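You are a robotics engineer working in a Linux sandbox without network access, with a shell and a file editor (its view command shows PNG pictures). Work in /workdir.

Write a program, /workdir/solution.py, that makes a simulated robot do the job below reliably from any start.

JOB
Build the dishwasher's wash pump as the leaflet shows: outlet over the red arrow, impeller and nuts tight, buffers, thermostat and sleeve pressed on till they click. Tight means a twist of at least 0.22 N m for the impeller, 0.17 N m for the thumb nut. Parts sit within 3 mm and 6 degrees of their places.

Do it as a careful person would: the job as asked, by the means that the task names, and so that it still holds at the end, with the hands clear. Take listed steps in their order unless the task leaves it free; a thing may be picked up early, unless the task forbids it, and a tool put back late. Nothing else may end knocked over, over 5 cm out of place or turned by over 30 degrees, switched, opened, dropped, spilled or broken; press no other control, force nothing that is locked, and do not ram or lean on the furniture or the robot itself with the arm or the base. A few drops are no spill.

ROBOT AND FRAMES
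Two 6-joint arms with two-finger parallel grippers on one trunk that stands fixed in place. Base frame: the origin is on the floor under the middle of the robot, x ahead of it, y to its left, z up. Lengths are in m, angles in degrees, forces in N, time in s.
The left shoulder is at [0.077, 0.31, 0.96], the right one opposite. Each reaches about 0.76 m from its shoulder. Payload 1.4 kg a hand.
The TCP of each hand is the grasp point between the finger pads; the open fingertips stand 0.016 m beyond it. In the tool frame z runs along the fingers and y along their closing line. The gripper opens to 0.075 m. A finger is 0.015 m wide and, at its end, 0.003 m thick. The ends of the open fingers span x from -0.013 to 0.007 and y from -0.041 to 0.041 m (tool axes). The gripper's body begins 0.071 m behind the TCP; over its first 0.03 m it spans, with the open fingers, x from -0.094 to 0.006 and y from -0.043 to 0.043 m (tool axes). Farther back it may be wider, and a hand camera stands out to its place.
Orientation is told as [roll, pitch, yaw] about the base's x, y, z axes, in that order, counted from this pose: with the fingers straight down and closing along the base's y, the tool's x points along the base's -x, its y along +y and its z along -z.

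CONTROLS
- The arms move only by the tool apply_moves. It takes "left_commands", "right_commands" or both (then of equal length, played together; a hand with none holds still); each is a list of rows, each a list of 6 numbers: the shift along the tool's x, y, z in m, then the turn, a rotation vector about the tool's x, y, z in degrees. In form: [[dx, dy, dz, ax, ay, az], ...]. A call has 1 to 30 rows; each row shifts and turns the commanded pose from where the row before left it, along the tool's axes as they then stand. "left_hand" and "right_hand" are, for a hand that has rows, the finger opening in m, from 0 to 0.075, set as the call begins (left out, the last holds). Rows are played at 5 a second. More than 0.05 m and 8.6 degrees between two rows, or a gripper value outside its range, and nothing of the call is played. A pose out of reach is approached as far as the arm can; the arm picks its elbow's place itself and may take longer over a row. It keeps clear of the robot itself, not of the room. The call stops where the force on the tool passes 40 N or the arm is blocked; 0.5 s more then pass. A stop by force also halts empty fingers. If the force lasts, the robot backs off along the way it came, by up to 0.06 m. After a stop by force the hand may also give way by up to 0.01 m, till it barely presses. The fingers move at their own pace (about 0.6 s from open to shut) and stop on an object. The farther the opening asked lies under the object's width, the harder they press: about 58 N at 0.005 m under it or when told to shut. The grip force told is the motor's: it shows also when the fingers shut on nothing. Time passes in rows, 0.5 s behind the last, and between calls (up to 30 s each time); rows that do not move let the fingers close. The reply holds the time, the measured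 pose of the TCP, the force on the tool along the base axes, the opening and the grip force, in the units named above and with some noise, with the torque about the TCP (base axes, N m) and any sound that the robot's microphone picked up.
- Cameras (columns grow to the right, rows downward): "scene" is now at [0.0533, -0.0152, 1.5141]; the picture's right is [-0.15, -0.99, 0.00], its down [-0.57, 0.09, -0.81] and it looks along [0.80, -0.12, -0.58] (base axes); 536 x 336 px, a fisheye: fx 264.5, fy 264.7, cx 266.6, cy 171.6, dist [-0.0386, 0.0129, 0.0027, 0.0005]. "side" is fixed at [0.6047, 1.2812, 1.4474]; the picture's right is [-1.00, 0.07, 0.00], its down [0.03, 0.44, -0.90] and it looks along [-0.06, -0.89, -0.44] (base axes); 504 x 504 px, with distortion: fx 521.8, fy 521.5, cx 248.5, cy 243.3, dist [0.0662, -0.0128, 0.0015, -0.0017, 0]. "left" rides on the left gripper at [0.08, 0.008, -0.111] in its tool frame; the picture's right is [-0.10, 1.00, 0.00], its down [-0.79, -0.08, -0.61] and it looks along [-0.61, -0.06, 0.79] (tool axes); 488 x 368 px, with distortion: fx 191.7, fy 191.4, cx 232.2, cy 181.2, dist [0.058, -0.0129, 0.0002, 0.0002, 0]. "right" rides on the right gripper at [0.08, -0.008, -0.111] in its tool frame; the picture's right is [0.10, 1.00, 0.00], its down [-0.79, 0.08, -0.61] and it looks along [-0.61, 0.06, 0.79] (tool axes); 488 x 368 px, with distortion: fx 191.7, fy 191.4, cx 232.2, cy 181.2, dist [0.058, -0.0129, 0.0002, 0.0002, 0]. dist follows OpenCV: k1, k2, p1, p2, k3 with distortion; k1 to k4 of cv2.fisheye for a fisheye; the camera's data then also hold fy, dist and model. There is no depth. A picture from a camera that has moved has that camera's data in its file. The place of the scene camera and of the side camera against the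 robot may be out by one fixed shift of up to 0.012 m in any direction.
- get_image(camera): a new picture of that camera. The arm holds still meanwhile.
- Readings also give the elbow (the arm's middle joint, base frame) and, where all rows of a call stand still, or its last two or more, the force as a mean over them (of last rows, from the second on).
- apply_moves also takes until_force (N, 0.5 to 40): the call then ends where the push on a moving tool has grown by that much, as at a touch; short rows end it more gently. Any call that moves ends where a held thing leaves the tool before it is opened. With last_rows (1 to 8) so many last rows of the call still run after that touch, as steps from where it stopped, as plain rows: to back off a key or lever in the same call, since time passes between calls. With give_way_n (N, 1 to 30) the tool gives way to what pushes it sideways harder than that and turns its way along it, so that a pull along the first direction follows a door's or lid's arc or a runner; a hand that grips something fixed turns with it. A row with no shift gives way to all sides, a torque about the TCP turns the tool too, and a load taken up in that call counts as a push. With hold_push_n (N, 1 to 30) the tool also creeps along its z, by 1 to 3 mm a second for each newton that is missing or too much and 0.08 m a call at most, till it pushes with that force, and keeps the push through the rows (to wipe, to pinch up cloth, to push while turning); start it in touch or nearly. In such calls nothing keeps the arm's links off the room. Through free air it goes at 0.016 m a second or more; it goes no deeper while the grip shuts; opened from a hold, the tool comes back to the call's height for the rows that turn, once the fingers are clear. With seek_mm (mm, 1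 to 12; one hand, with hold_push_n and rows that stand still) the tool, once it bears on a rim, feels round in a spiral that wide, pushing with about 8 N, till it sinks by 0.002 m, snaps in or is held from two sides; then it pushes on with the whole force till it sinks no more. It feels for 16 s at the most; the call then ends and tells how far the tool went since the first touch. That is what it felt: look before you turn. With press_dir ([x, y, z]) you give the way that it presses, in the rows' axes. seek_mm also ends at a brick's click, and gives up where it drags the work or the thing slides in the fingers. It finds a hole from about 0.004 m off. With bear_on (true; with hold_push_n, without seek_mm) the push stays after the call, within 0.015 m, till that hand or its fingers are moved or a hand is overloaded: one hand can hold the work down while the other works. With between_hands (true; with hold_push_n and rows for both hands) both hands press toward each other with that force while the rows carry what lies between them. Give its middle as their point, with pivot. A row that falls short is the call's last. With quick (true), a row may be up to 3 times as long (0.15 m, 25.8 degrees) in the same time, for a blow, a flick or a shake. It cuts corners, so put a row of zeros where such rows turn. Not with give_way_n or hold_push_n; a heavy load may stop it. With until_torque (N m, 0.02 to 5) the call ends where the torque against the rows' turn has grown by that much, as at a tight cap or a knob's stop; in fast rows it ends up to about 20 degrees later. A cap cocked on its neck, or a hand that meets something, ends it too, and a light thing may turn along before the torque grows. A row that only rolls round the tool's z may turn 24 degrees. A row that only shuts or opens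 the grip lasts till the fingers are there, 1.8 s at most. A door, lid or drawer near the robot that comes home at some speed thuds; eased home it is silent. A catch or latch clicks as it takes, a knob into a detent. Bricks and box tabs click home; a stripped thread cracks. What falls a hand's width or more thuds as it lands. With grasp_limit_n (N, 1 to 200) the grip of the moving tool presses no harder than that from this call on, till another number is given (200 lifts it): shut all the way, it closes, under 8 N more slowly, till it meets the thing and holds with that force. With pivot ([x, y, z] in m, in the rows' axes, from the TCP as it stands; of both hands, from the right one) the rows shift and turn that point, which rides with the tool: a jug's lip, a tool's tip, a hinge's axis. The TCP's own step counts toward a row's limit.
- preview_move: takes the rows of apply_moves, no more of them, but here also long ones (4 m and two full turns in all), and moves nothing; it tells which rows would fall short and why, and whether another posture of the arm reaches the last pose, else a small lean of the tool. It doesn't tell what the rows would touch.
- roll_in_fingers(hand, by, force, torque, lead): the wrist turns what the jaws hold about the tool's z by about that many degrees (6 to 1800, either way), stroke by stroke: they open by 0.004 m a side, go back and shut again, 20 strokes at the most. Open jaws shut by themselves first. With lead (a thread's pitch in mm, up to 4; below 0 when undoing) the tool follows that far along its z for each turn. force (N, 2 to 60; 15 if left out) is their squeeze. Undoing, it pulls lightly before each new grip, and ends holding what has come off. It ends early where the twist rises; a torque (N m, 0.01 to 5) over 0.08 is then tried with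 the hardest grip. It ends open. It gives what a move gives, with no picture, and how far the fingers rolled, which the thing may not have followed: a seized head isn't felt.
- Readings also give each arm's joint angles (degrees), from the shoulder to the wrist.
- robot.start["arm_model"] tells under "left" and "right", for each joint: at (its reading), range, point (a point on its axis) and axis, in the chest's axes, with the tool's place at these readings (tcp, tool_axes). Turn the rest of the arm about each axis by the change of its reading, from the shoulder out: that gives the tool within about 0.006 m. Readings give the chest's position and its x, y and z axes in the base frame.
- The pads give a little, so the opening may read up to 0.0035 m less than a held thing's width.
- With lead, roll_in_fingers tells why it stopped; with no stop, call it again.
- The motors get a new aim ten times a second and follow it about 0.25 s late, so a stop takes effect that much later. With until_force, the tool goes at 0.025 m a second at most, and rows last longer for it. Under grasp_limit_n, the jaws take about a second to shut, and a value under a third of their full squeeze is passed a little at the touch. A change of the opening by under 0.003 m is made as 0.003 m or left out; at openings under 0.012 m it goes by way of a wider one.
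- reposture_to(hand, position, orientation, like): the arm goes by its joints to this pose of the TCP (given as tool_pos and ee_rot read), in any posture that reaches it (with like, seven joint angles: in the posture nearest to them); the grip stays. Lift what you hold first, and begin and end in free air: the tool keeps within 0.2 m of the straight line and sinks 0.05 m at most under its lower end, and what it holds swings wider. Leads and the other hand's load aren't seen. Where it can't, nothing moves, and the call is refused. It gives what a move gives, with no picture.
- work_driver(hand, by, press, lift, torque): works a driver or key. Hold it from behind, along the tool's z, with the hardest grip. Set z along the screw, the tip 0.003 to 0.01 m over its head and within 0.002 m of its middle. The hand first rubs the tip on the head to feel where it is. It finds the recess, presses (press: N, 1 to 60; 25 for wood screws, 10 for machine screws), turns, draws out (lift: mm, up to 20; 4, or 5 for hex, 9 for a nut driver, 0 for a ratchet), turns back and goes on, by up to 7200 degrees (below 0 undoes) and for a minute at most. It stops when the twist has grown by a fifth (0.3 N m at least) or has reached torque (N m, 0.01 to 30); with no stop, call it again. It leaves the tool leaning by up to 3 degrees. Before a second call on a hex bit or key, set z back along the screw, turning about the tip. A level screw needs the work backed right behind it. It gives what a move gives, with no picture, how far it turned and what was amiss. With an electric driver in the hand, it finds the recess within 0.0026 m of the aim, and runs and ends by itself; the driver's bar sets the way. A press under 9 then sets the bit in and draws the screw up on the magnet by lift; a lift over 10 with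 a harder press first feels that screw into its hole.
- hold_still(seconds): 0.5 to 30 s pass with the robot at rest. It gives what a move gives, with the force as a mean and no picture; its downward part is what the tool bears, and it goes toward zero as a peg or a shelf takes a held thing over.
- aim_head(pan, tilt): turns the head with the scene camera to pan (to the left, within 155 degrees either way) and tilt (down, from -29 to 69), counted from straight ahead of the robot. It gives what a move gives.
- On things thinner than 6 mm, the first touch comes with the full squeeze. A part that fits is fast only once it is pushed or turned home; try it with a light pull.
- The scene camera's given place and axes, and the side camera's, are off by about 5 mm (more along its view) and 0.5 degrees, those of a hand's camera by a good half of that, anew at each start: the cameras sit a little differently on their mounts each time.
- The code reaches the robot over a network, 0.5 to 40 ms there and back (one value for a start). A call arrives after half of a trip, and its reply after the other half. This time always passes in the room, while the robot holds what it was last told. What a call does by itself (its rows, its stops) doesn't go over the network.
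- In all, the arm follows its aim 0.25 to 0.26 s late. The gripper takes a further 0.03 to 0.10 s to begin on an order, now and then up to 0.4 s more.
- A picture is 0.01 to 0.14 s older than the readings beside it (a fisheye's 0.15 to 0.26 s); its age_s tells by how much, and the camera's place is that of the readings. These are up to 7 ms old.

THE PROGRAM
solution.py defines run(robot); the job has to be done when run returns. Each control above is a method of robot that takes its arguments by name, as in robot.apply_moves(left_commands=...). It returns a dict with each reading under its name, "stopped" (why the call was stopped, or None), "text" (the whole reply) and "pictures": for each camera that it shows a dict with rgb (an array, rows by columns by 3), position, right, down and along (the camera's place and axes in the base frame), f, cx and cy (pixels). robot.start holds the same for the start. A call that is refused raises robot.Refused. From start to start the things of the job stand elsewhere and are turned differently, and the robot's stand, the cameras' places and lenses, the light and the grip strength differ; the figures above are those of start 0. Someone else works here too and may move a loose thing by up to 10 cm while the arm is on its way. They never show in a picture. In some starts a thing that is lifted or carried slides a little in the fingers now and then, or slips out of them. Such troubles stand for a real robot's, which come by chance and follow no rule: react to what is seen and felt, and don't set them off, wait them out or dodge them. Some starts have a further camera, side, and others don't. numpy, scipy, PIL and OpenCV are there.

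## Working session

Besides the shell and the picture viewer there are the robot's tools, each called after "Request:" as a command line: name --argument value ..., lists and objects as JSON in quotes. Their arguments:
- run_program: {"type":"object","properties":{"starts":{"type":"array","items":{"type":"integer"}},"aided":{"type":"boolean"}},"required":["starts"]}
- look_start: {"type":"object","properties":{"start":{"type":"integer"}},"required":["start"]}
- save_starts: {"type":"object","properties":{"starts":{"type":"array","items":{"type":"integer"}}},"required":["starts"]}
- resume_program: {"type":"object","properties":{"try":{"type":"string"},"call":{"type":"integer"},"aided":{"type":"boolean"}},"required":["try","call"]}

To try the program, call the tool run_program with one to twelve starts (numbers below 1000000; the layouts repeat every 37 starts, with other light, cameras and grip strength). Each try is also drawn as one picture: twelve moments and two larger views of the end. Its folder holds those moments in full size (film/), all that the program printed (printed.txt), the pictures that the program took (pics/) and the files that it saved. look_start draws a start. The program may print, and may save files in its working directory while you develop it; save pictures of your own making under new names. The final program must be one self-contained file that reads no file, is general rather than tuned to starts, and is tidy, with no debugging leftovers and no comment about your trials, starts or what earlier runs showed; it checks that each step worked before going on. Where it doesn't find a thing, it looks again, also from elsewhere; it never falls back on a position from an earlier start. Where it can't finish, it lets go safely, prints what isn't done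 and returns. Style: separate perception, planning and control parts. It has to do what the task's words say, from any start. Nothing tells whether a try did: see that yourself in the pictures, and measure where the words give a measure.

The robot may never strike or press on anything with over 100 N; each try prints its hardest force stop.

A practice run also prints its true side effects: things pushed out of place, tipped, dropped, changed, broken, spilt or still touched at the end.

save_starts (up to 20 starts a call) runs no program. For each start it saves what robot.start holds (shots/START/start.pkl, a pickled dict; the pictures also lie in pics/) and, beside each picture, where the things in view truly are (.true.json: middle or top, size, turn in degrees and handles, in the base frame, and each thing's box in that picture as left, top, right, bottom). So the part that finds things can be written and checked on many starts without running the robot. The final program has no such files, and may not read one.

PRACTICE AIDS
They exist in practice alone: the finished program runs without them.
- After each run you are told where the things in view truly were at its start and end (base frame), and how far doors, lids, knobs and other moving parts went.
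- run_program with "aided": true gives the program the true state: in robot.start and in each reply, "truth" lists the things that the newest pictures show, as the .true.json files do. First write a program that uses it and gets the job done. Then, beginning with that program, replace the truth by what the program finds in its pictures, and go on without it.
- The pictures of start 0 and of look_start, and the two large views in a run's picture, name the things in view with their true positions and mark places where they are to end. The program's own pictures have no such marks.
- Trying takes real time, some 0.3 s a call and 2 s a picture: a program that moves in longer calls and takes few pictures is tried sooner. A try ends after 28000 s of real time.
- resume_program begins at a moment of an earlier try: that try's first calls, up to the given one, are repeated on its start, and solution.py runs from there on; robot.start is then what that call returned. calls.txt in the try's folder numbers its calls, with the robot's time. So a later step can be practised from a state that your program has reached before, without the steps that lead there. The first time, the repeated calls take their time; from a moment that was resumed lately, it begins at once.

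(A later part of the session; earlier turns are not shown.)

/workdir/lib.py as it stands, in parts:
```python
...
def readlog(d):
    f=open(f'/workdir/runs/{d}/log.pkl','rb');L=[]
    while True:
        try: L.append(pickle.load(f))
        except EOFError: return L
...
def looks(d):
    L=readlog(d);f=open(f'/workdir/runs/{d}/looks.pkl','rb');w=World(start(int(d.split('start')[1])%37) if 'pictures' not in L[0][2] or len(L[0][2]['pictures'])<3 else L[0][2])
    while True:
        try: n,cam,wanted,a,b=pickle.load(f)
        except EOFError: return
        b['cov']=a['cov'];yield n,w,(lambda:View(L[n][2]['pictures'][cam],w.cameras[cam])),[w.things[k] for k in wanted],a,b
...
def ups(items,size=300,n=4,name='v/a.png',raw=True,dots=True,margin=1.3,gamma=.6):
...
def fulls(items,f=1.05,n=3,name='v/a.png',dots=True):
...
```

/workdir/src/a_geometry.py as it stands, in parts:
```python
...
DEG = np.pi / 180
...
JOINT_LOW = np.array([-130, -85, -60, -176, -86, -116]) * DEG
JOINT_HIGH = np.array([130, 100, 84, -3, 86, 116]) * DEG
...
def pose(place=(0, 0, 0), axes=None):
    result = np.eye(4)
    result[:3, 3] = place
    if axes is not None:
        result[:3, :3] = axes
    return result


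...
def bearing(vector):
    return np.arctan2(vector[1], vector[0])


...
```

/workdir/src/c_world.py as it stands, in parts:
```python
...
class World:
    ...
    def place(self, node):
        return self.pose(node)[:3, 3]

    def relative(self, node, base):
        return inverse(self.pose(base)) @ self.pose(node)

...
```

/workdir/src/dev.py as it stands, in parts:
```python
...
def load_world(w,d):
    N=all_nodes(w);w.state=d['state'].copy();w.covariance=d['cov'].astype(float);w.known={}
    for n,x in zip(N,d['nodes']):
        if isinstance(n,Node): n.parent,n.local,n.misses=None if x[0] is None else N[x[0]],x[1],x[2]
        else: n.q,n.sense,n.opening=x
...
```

```bash
cd /workdir && export OMP_NUM_THREADS=1 OPENBLAS_NUM_THREADS=1; python - <<'E'
from lib import *
fulls([('029_start149',[819,821,823,845,847,870])],1,3)
L=readlog('029_start149')
for i in list(range(820,828))+list(range(844,858)):
    n,kw,r=L[i]
    if n!='get_image': print(i,n[:5],{k:v for k,v in kw.items() if 'hand' in k},(r.get('stopped') or '')[:40],r.get('right_grip_width'),r.get('right_ft_force'),r.get('right_tool_pos'),r.get('right_ee_rot'),r.get('right_joint angles'))
print([ (k,v) for k,v in L[836][2].items() if 'reach' in k])
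print(np.array([JOINT_LOW,JOINT_HIGH])/DEG)
E
```

```text
820 apply {'right_hand': 0.036}  0.0357 [-1.2, 2.2, 1.6] [0.2376, -0.3906, 0.8037] [6.4, -27.3, 43.6] [-38.3, 3.2, 0.0, 145.7, 34.1, 62.1, -84.2]
822 apply {'right_hand': 0.036}  0.0357 [0.6, 1.1, 1.8] [0.2336, -0.3878, 0.7717] [6.9, -27.5, 43.4] [-38.5, 10.1, 0.0, 149.1, 24.3, 61.9, -84.5]
824 apply {}  0.0357 [2.7, -1.3, -1.5] [0.236, -0.3913, 0.7734] [5.2, -27.9, 45.1] [-39.1, 9.4, 0.0, 149.1, 24.3, 61.8, -86.2]
825 apply {}  0.0355 [-2.7, -1.4, 12.5] [0.2359, -0.3894, 0.7675] [5.8, -27.9, 44.7] [-38.7, 11.2, 0.0, 149.3, 22.6, 61.7, -85.7]
826 apply {}  0.0355 [-4.2, -0.8, 15.8] [0.2358, -0.3893, 0.7674] [5.8, -28.2, 45.2] [-38.9, 11.3, 0.0, 149.3, 22.9, 61.4, -86.5]
827 apply {}  0.0357 [-0.2, -0.3, -1.8] [0.2379, -0.3912, 0.8279] [5.8, -28.2, 45.5] [-38.9, -1.2, 0.0, 143.0, 41.7, 61.5, -86.7]
844 apply {'right_hand': 0.036}  0.0357 [1.7, -0.4, -1.0] [0.2351, -0.3818, 0.805] [-3.4, -33.1, -70.9] [-9.5, -9.9, 0.0, 159.3, 16.6, 120.4, 58.6]
846 apply {'right_hand': 0.036}  0.0357 [-0.3, 1.3, 2.3] [0.2319, -0.384, 0.7715] [-3.7, -33.1, -71.6] [-10.1, 0.5, 0.0, 162.8, 3.0, 120.7, 58.8]
848 apply {}  0.0357 [-1.0, -0.1, 2.2] [0.2327, -0.384, 0.7699] [-3.3, -33.3, -72.5] [-10.0, 1.2, 0.0, 162.8, 2.3, 120.9, 59.7]
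849 apply {}  0.0357 [-0.9, 1.1, 0.7] [0.2348, -0.3846, 0.7697] [-2.5, -33.6, -73.5] [-10.1, 1.4, 0.0, 162.9, 1.5, 120.9, 60.2]
850 apply {}  0.0357 [1.7, 1.1, -1.5] [0.2368, -0.3847, 0.7723] [-2.7, -33.7, -71.5] [-10.1, 0.6, 0.0, 162.9, 1.4, 120.6, 58.0]
851 apply {}  0.0358 [-0.8, -1.0, 1.8] [0.2374, -0.3851, 0.7612] [-2.4, -34.1, -71.6] [-9.8, 4.7, 0.0, 163.9, -4.0, 120.9, 58.3]
852 apply {}  0.0358 [0.8, -0.6, 0.2] [0.2377, -0.3842, 0.7603] [-2.1, -34.2, -71.8] [-9.7, 5.0, 0.0, 164.1, -4.7, 120.9, 58.5]
853 apply {}  0.0358 [0.5, -1.3, 0.3] [0.2369, -0.3838, 0.7603] [-2.0, -34.7, -72.6] [-9.0, 5.1, 0.0, 164.2, -4.3, 121.7, 59.9]
854 apply {}  0.0358 [0.0, -1.4, 1.6] [0.237, -0.3836, 0.7603] [-1.8, -34.7, -73.1] [-9.0, 5.1, 0.0, 164.2, -4.2, 121.7, 60.4]
855 apply {}  0.0358 [0.0, -0.4, 1.4] [0.2367, -0.3835, 0.76] [-1.5, -35.0, -74.1] [-8.7, 5.3, 0.0, 164.2, -4.1, 122.2, 61.6]
856 apply {'right_hand': 0.0}  0.0278 [1.8, 0.5, 1.2] [0.2365, -0.3844, 0.7601] [-1.0, -35.4, -75.5] [-8.7, 5.3, 0.0, 164.3, -4.1, 122.6, 62.9]
857 apply {'right_hand': 0.036}  0.0358 [-0.9, 0.5, 1.1] [0.2335, -0.3845, 0.7599] [-2.0, -35.1, -74.7] [-8.8, 5.3, 0.0, 164.3, -3.5, 122.6, 62.4]
[('right hand out of reach, approached as far as the arm can', "row 8 (row 8: the arm would meet the robot's body; short by 0.001 m and 5.0 degrees)")]
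[[-130.  -85.  -60. -176.  -86. -116.]
 [ 130.  100.   84.   -3.   86.  116.]]
```

View /workdir/v/a.png

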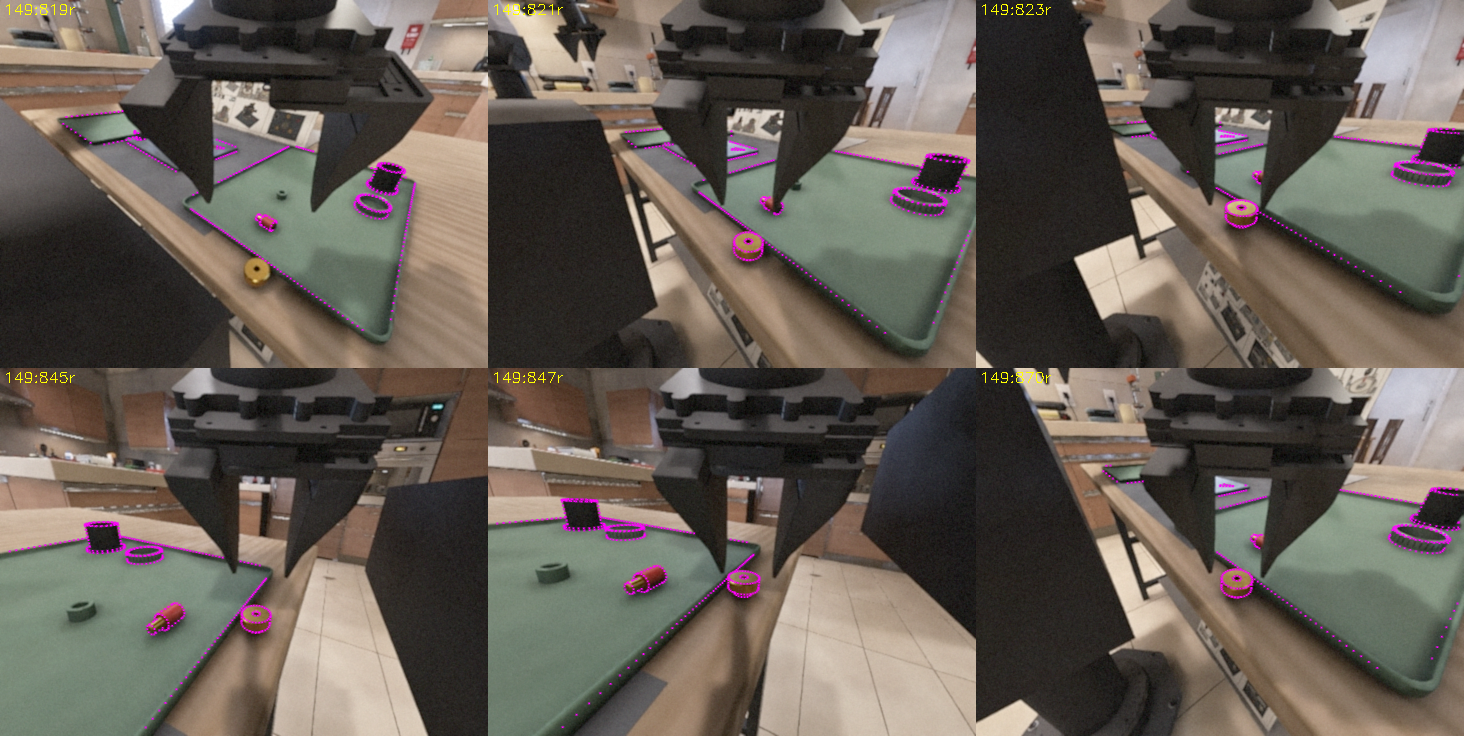

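```bash
cd /workdir && export OMP_NUM_THREADS=1 OPENBLAS_NUM_THREADS=1; grep -n "TRAY" src/b_models.py | head -20; grep -n "'left tray'\|tray" -A6 src/b_models.py | sed -n 1,50p; sed -n 128,254p src/f_plan.py; python - <<'E'
from lib import *
ups([('029_start149',[821,823,845,847,868,870])],360,4,margin=2.6)
for k,w,v,wanted,a,b in looks('029_start149'):
    if k in (30,640,811,817,819,821,823,835,845,847,866,870,908,965):
        load_world(w,b);t=w.trays[1] if w.trays[1].name.startswith('right') else w.trays[0]
        n=[p for p in w.parts if p.name=='nut' and p.parent is w.bench]
        print(k,w.place(t),bearing(w.pose(t)[:,0])/DEG,[(w.place(p),w.relative(p,t)[:3,3]) for p in n][-1:])
E
```

```text
138:TRAY_FLOOR, TRAY_RIM = 4., 10.7
139:TRAYS = {'left tray': (-6.5, 290.5, 0), 'right tray': (-6.5, -291., 0)}  # in the bench's frame
140:TRAY_HALF = (157.5, 129.)
141:TRAY_OUTLINE = slab_outline(TRAY_HALF, 0, TRAY_RIM, 12)
142:TRAY_RIDGES = [line for inset in (0, 2, 4)
143:               for line in slab_outline(np.subtract(TRAY_HALF, inset), TRAY_RIM - 3, TRAY_RIM + .5, 0)]
156:    'left tray': Shape([Tube(0, 20, TRAY_FLOOR, 12, '', 94.5, -72.5)], TRAY_OUTLINE, 1, ridges=TRAY_RIDGES),
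157:    'right tray': Shape([Tube(4, 7, TRAY_FLOOR, 14, '', *HOLDER)], TRAY_OUTLINE, 1, ridges=TRAY_RIDGES),
139:TRAYS = {'left tray': (-6.5, 290.5, 0), 'right tray': (-6.5, -291., 0)}  # in the bench's frame
140-TRAY_HALF = (157.5, 129.)
141-TRAY_OUTLINE = slab_outline(TRAY_HALF, 0, TRAY_RIM, 12)
142-TRAY_RIDGES = [line for inset in (0, 2, 4)
143-               for line in slab_outline(np.subtract(TRAY_HALF, inset), TRAY_RIM - 3, TRAY_RIM + .5, 0)]
144:HOLDER = (-45.5, 31.)  # the thermostat's stand on the right tray
145-TABLE_FRONT, TABLE_SIDE = -205., 570.
146-LEAFLET_FOOT, LEAFLET_SIDE, LEAFLET_TOP = 165., 340., 280.
147-
148-STUDS = [tuple(p[:2]) for p in polar(56., np.array([0, 120, 240]) * DEG)]
149-PINS = [(-52., -85.7), (-52., 85.7)]
150-CUP, SOCKET = (40.2, 81.9), (-34., 0.)
--
156:    'left tray': Shape([Tube(0, 20, TRAY_FLOOR, 12, '', 94.5, -72.5)], TRAY_OUTLINE, 1, ridges=TRAY_RIDGES),
157:    'right tray': Shape([Tube(4, 7, TRAY_FLOOR, 14, '', *HOLDER)], TRAY_OUTLINE, 1, ridges=TRAY_RIDGES),
158-    'motor': Shape(
159-        [Tube(38.2, 45, 48, 62, 'TtS'), Tube(0, 43, 8, 51), Tube(0, 4, 51, 102.7, 'TS'),
160-         Tube(15.6, 17, BASE_TOP, 29.1, 'TtBS', *CUP)]
161-        + [Tube(0, 3.9, BASE_TOP, 20.6, 'TBS', *pin) for pin in PINS]
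162-        + [Tube(0, 9.5, 47.6, 51.7, 'T', *stud) for stud in STUDS]
163-        + [Tube(0, 2.47, 51.7, 128.1, 'TS', *stud) for stud in STUDS],
    result, left = [], length
    for stride in itertools.chain((.12, .45), itertools.repeat(.9)):
        if result and left < .03:
            break
        result.insert(0, left)
        left -= stride
    return np.array([result[0] / 3] * bool(result[0] > .45) + result) / length


def rows_between(a, b):
    gap = difference(b, a)
    return max(norm(gap[:3]) / ROW_SHIFT, norm(gap[3:]) / ROW_TURN, 1e-6)


def arm_balls(side, q, opening):
    """Balls (x, y, z, radius) that enclose an arm."""
    tool, places, axes = chain(side, q)
    links = np.r_[np.linspace(places[1], places[2], 5), np.linspace(places[2], places[3], 7),
                  places[4] + np.outer([0, 76], axes[4])]
    hand = np.array([(-44, 0, -120, 42), (88, 0, -117, 30), (40, 0, -120, 24)] + [
        (x, way * y, z, r) for way in (1, -1) for x, y, z, r in (
            (-18, 30, -68, 34), (-68, 30, -64, 36), (-18, opening / 2 + 4, -28, 26),
            (-3, opening / 2, 4, 14))])
    radii = np.repeat([44., 52., 42.], [5, 7, 2])
    return np.r_[np.c_[links, radii], np.c_[transform(tool, hand[:, :3]), hand[:, 3]]]


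def gap_between(balls, others):
    return np.min(norm(balls[:, None, :3] - others[:, :3]) - balls[:, 3:] - others[:, 3])


def body_gap(side, q):
    """How far a forearm and its hand stay clear of the robot's trunk and deck."""
    balls = arm_balls(side, q, 50)[8:]
    nearest = np.clip(balls[:, :3], DECK.corners.min(axis=0), DECK.corners.max(axis=0))
    return min(gap_between(balls, TRUNK) + 8, np.min(norm(balls[:, :3] - nearest) - balls[:, 3]) - 2)


def pushing_aim(side, q, push):
    """The aim of an arm that pushes down with so many newtons; it, too, must be a free pose."""
    return q + lead_for(side, q, -Z * push, PINCH)


class Obstacles:
    """The things on the bench as a cloud of points, with the table and the leaflet."""

    def __init__(self, world, ignore=(), floor=0.):
        self.world, self.floor = world, floor  # floor: a layer over the table that is kept out of
        self.points = np.concatenate([NO_POINTS] + [
            transform(world.pose(thing), thing.shape.cloud) for thing in world.found()
            if thing not in ignore and not isinstance(thing.parent, Hand)])

    def gap(self, tool, pieces, load=NO_POINTS, fingertips=0.):
        """The least distance to anything from hulls and a load's points that ride with the tool.
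        The fingertips may come nearer to the table by the given length."""
        world, load = self.world, transform(tool, load)
        corners = np.concatenate([transform(tool @ inverse(shift), hull.corners)
                                  for hull, shift in pieces] + [load])
        above = corners[:, 2] - world.support_height(corners) - self.floor
        above[norm(transform(inverse(tool), corners)[:, ::2] - PINCH[::2]) < 12] += fingertips
        x, y, z = transform(inverse(world.pose(world.bench)), corners).T
        leaflet = np.max([LEAFLET_FOOT + .15 * z - x, abs(y) - LEAFLET_SIDE, z - LEAFLET_TOP], axis=0)
        near = self.points[np.all((self.points > corners.min(axis=0) - 30)
                                  & (self.points < corners.max(axis=0) + 30), axis=1)]
        gap = min(above.min(), leaflet.min(), 30, cloud_gap(near, tool, pieces))
        if len(load) and len(near):
            gap = min(gap, cKDTree(near).query(load, distance_upper_bound=30)[0].min() - 2)
        return gap

    def closing_gap(self, tool, hold):
        """The least distance of the fingers from anything else while they close on a part."""
        return min(self.gap(raised(tool, 2), gripper_pieces(opening_for(hold, room)), fingertips=8.5)
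                   for room in (0, 3, 6))


def cloud_gap(points, tool, pieces):
    local = transform(inverse(tool), points)
    return min(hull.distance(transform(shift, local)).min(initial=99) for hull, shift in pieces)


class Planner:
    """Chooses how to do each move; it moves nothing."""

    def __init__(self, world):
        self.world, self.arm_gap = world, ARM_GAP
        self.failures = []  # tool poses in which a grip has not worked

    def body(self, side):
        """The hulls of a hand as it is now, and the points of what it holds."""
        hand = self.world.hands[side]
        load = [transform(thing.local, thing.shape.cloud[::3])
                for thing in self.world.things if thing.parent is hand]
        return gripper_pieces(hand.opening), np.concatenate([NO_POINTS] + load)

    def margin(self, side, tools):
        """How far the poses lie within the arm's reach and clear of the robot's body."""
        least = np.inf
        for tool in tools:
            q, margin = self.world.joints_for(side, tool)
            least = min(least, margin)
            if least < LEAST_MARGIN:
                break
            least = min(least, body_gap(side, q))
        return least

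    def tool_score(self, side, tool, opening, obstacles, rise, push=0.):
        """How good a pose is to work and push in and to rise from; None if it can't be taken."""
        margin = self.margin(side, [tool, raised(tool, rise)])
        if push and margin >= LEAST_MARGIN:
            margin = min(margin, body_gap(side, pushing_aim(side, self.world.joints_for(side, tool)[0], push)) + 4)
        if margin < LEAST_MARGIN:
            return None
        pieces = gripper_pieces(opening)
        room = min(obstacles.gap(raised(tool, 2.5), pieces, fingertips=8),
                   obstacles.gap(raised(tool, 20), pieces))
        if room < LEAST_GAP:
            return None
        return 3 * np.log(min(room, 10)) + 1.5 * np.log(min(margin, 25))

    def strain(self, side, tool):
        """How far an arm is from its middle posture, and from the lean and the short reach at
        which it is stiffest."""
        return (.8 * abs(self.world.joints_for(side, tool)[0][4:]).sum() + 5 * abs(tilt_of(-tool) - LEANS[0])
                + (norm((tool[:3, 3] - shoulder(side))[:2]) / 330) ** 2)

    def picking(self, side, name, grip, there, obstacles):
        """How good a grip is for taking up a part that rests at this pose; None if it won't do."""
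30 [ 416.67 -368.91  740.  ] 0.10222580441254803 [(array([ 298.11, -298.8 ,  743.97]), array([-118.43,   70.32,    3.99]))]
640 [ 401.95 -385.36  740.14] -1.9528804315086234 [(array([ 342.37, -287.96,  743.66]), array([-62.87,  95.31,   3.52]))]
811 [ 401.28 -385.76  740.14] -2.0248854710951174 [(array([ 226.34, -400.09,  739.8 ]), array([-174.32,  -20.5 ,   -0.37]))]
817 [ 401.98 -384.42  740.14] -1.846873223459463 []
819 [ 407.08 -383.5   739.9 ] -1.6194036936445249 []
821 [ 407.57 -383.64  739.71] -1.7945171936179 [(array([ 226.65, -399.92,  740.02]), array([-180.32,  -21.93,    0.27]))]
823 [ 407.46 -383.6   739.67] -1.820736328512602 [(array([ 226.53, -399.92,  740.16]), array([-180.32,  -22.07,    0.4 ]))]
835 [ 407.25 -383.54  739.74] -1.8216912376408974 []
845 [ 407.11 -383.48  739.83] -1.8537204955015132 [(array([ 227.05, -399.66,  739.99]), array([-179.44,  -22.  ,   -0.32]))]
847 [ 406.99 -383.52  739.87] -1.8871241842483644 [(array([ 226.96, -399.71,  740.09]), array([-179.4 ,  -22.11,   -0.31]))]
866 [ 407.1  -383.4   739.93] -1.820737555670883 []
870 [ 407.11 -383.35  739.86] -1.7965599263066845 [(array([ 226.35, -400.8 ,  740.07]), array([-180.13,  -23.11,   -0.42]))]
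908 [ 404.15 -381.97  739.94] 0.4275375862372908 []
965 [ 403.88 -381.46  740.28] 0.594016180438335 []
```

View /workdir/v/a.png

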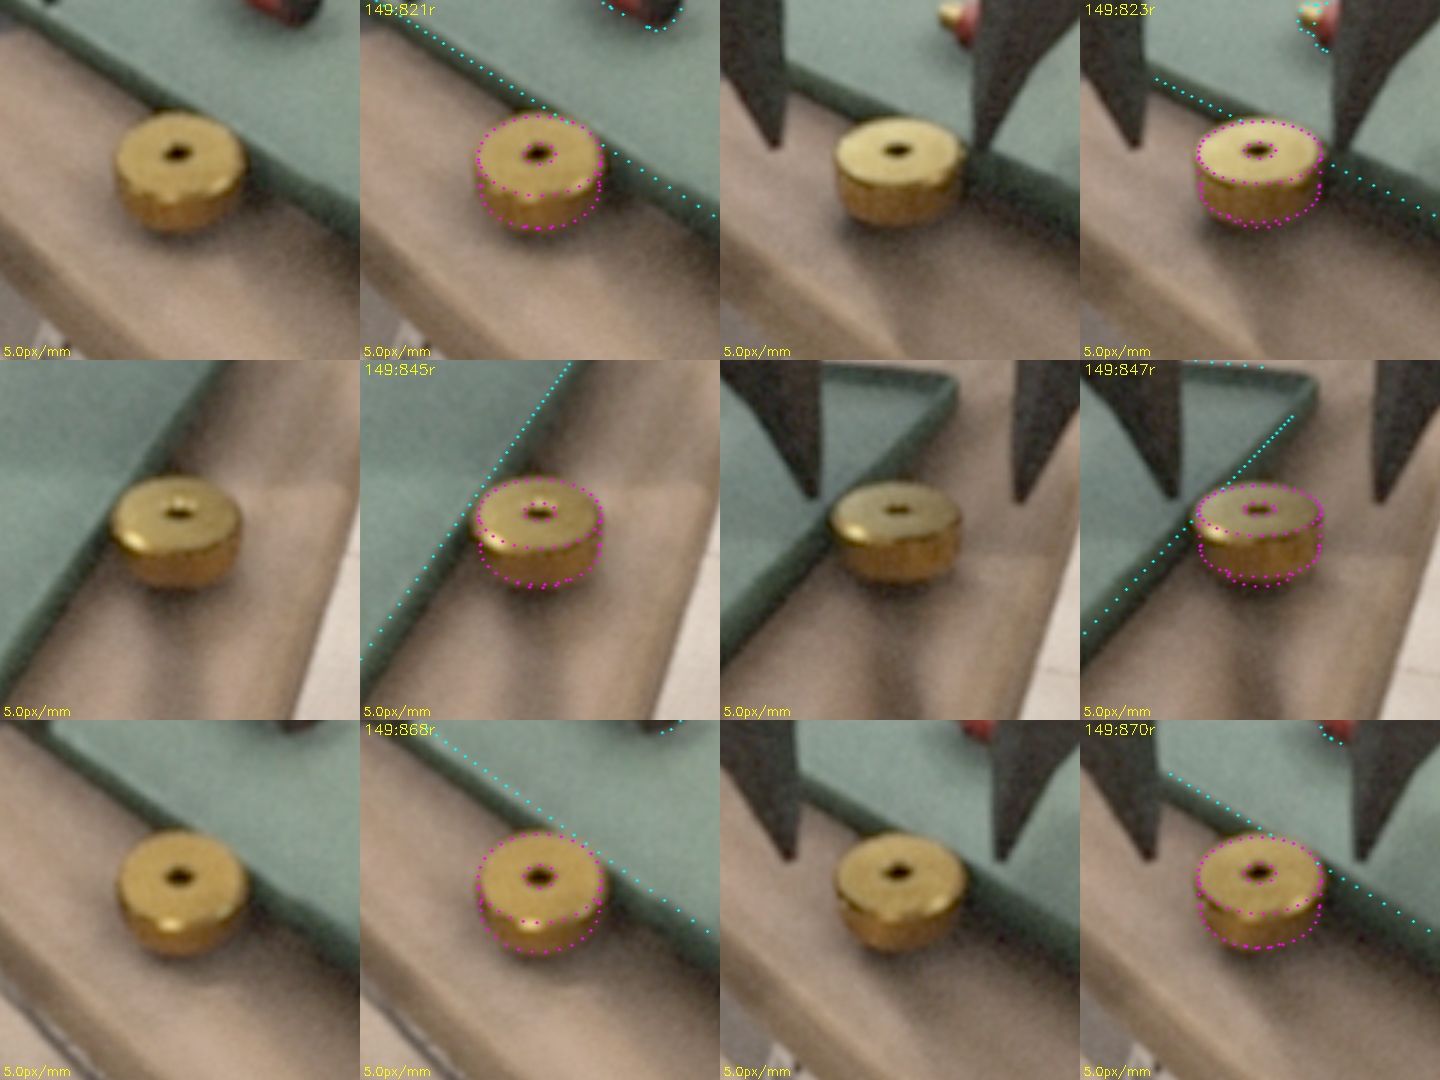

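```bash
cd /workdir && sed -n 1,137p src/b_models.py | grep -n "def slab_outline" -A16; sed -n 1,137p src/b_models.py | grep -n "Line" | head; sed -n '/^class Fitter/,$p' src/d_vision.py
```

```text
127:def slab_outline(half, bottom, top, corner):
128-    """The outline of a flat rectangular thing: the foot of near sides, the top of far ones."""
129-    lines = []
130-    for outward, along in ((X, Y), (-X, Y), (Y, X), (-Y, X)):
131-        middle, reach = outward * (*half, 0), along * (*half, 0) - along * corner
132-        lines += [Line(middle - reach + Z * z, middle + reach + Z * z, outward * way)
133-                  for z, way in ((bottom, 1), (top, -1))]
134-    return lines
135-
136-
137-TABLE_HEIGHT = 740.
9:Line = namedtuple('Line', 'start end facing', defaults=(None,))
132:        lines += [Line(middle - reach + Z * z, middle + reach + Z * z, outward * way)
class Fitter:
    """Moves the world's estimate till the models' edges lie on those of one picture."""

    def __init__(self, world, view):
        self.world, self.view = world, view
        self.random = np.random.default_rng(0)

    def hidden(self, points, eye, ignore=None):
        """Which of the points (in the room) are behind a thing, a gripper or the robot's deck?"""
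        world = self.world
        result = DECK.hides(points, eye, 0)
        centre = points.mean(axis=0)
        sight, extent = centre - eye, norm(points - centre).max()
        for thing in world.found():
            if thing is not ignore:
                local = inverse(world.pose(thing))
                middle = transform(world.pose(thing), thing.shape.middle) - eye
                miss = norm(middle - sight * np.clip(middle @ sight / (sight @ sight), 0, 1))
                if miss < extent + np.hypot(thing.shape.radius, thing.shape.height / 2):
                    result |= thing.shape.hides(transform(local, points), transform(local, eye))
        for hand in world.hands.values():
            tool = inverse(world.pose(hand))
            own = self.view.camera.parent is hand
            for hull, shift in gripper_pieces(hand.opening, with_camera=not own):
                local = shift @ tool
                result |= hull.hides(transform(local, points), transform(local, eye), .8)
        return result

    def sample(self, things):
        """The edge points of these things that should be in the picture."""
        world, view = self.world, self.view
        eye, found = world.place(view.camera), []
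        for thing in things:
            here = world.pose(thing)
            own_eye = transform(inverse(here), eye)
            points, tangents = thing.shape.edges(own_eye, EDGE_SPACING / view.focal[0])
            seen = transform(world.relative(thing, view.camera), points)
            keep = view.contains(view.project(seen)) & (seen[:, 2] > .45 * norm(seen))
            if keep.any() and thing.name != 'fingers':
                keep[keep] = ~self.hidden(transform(here, points[keep]), eye)
            if keep.sum() >= 8:
                points, tangents, plainness = points[keep], tangents[keep], np.ones(keep.sum())
                if thing.name in DULL:
                    plainness[~thing.shape.on_outline(points, tangents, own_eye)] = DULL[thing.name]
                found.append(Samples(thing, points, tangents, plainness))
        return found

    def linearise(self, samples, state):
        """Pixels and normals of the samples, and their change with each thing's own twist."""
        known, result = {}, []
        camera, camera_slope = self.view.camera.locate(state, known)
        for thing, points, tangents, _ in samples:
            here, slope = thing.locate(state, known)
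            points = transform(here, points)
            centre = points.mean(axis=0)
            seen = transform(inverse(camera), points)
            pixels, *shifted = self.view.project(seen + np.r_[[0 * X], camera[:3, :3] * .1][:, None])
            flow = np.stack(shifted, -1) * 10 - pixels[..., None] * 10
            along = np.einsum('nij,nj->ni', flow, tangents @ here[:3, :3].T)
            normals = along[:, ::-1] * (-1, 1) / (norm(along)[:, None] + 1e-9)
            flow = np.concatenate([flow, np.cross((points - centre)[:, None], flow)], axis=2)
            result.append((pixels, normals, flow, twist_at(centre) @ (slope - camera_slope),
                           self.model_error(thing, points - centre, centre - camera[:3, 3])))
        return result

    def model_error(self, thing, offsets, sight):
        """Covariance of the twist by which even a perfect fit of a thing may be off. The depth
        is worst for a part between the camera's own fingers, which hide its sides."""
        pixel = norm(sight) / self.view.focal[0]
        size, direction = np.sqrt(np.mean(norm(offsets) ** 2)), sight / norm(sight)
        gripped = thing.name in PAINT and thing.parent is self.view.camera.parent
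        depth = (.08 + .08 * pixel) / size * norm(sight) * (3 if gripped else 1)
        error = np.diag(np.repeat([(.05 + .1 * pixel) ** 2, ((.1 + .15 * pixel) / size) ** 2], 3))
        error[:3, :3] += np.outer(direction, direction) * depth ** 2
        return error

    def search(self, samples):
        """The likeliest state within the uncertainty, found without gradients."""
        world, view = self.world, self.view
        pixels, normals, flows, slopes, _ = zip(*self.linearise(samples, world.state))
        slope = np.vstack(slopes)
        shared = world.covariance @ slope.T
        values, vectors = np.linalg.eigh(slope @ shared)
        values, vectors = values[values > 1e-12], vectors[:, values > 1e-12]
        root = vectors * np.sqrt(values)
        flow = np.concatenate([f @ root[6 * k:6 * k + 6] for k, f in enumerate(flows)])
        every = max(1, len(flow) // 250)
        pixels, normals = np.concatenate(pixels)[::every], np.concatenate(normals)[::every]
        flow = flow[::every].reshape(2 * len(pixels), -1)
        _, sizes, modes = np.linalg.svd(flow, full_matrices=False)
        sizes = sizes / np.sqrt(len(pixels))
        if sizes[0] < .6:
            return world.state
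        modes, sizes = modes[sizes > .3][:8], sizes[sizes > .3][:8]
        flow = (flow @ modes.T).T.astype(np.float32)

        def best_of(tries, blur, count):
            moved = pixels + (tries.astype(np.float32) @ flow).reshape(len(tries), -1, 2)
            score = view.edge_score(moved, normals, blur) * every - .5 * norm(tries) ** 2
            return tries[np.argsort(-score)[:count]]

        blur = next((b for b in (1, 2, 3) if np.prod(np.maximum(2.5 * sizes / b, 1)) < 3000), 5)
        count = int(np.clip(np.prod(np.maximum(3 * sizes / blur, 1)), 60, 5000))
        tries = self.random.normal(size=(count, len(sizes))) * np.minimum(sizes / blur, 1.25)
        tries = best_of(np.r_[tries, 0 * tries[:1]], blur, 16)
        for blur, step in [(b, b) for b in (5, 3, 3, 2, 2, 1, 1) if b <= blur] + [(0, .6), (0, .35)]:
            noise = self.random.normal(size=(len(tries), 20, len(sizes)))
            noise[:, 0] = 0
            near = tries[:, None] + noise * np.minimum(.7 * step / sizes, .7)
            tries = best_of(near.reshape(-1, len(sizes)), blur, 12)
        return world.state + shared @ (vectors / np.sqrt(values)) @ (tries[0] @ modes)

    def fit(self, things):
        """Updates the world; returns the quality (0 to 1) of each thing that is in view."""
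        world = self.world
        samples = self.sample(things)
        if not samples:
            return {}
        prior, state = world.state, self.search(samples)
        if state is not prior:
            world.state, world.known = state, {}
            samples = self.sample(things) or samples
            world.state, world.known = prior, {}
        for width in (1.6, 1.3, 1.1, 1., 1.):
            size = 6 * len(samples)
            information, pull, slopes, quality = np.zeros((size, size)), np.zeros(size), [], {}
            for k, (pixels, normals, flow, slope, error) in enumerate(self.linearise(samples, state)):
                offsets, weights = self.view.nearest_edges(
                    pixels, normals, width * ROUNDED.get(samples[k].thing.name, 1) * self.view.vagueness)
                quality[samples[k].thing] = mean = np.average(weights, weights=samples[k].plainness)
                weights *= np.clip((mean - SEEN) / .12 + .7, 0, 1) / .4 ** 2
                rows = np.einsum('ni,nij->nj', normals, flow)
                block, own = rows.T @ (rows * weights[:, None]), slice(6 * k, 6 * k + 6)
                damping = np.linalg.inv(np.eye(6) + block @ error)
                information[own, own] = damping @ block
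                pull[own] = damping @ rows.T @ (weights * offsets)
                slopes.append(slope)
            slope = np.vstack(slopes)
            shared = world.covariance @ slope.T
            gain = shared @ np.linalg.inv(np.eye(size) + information @ slope @ shared)
            state = prior + gain @ (pull + information @ slope @ (state - prior))
        world.correct(state, world.covariance - gain @ information @ shared.T)
        return quality
```

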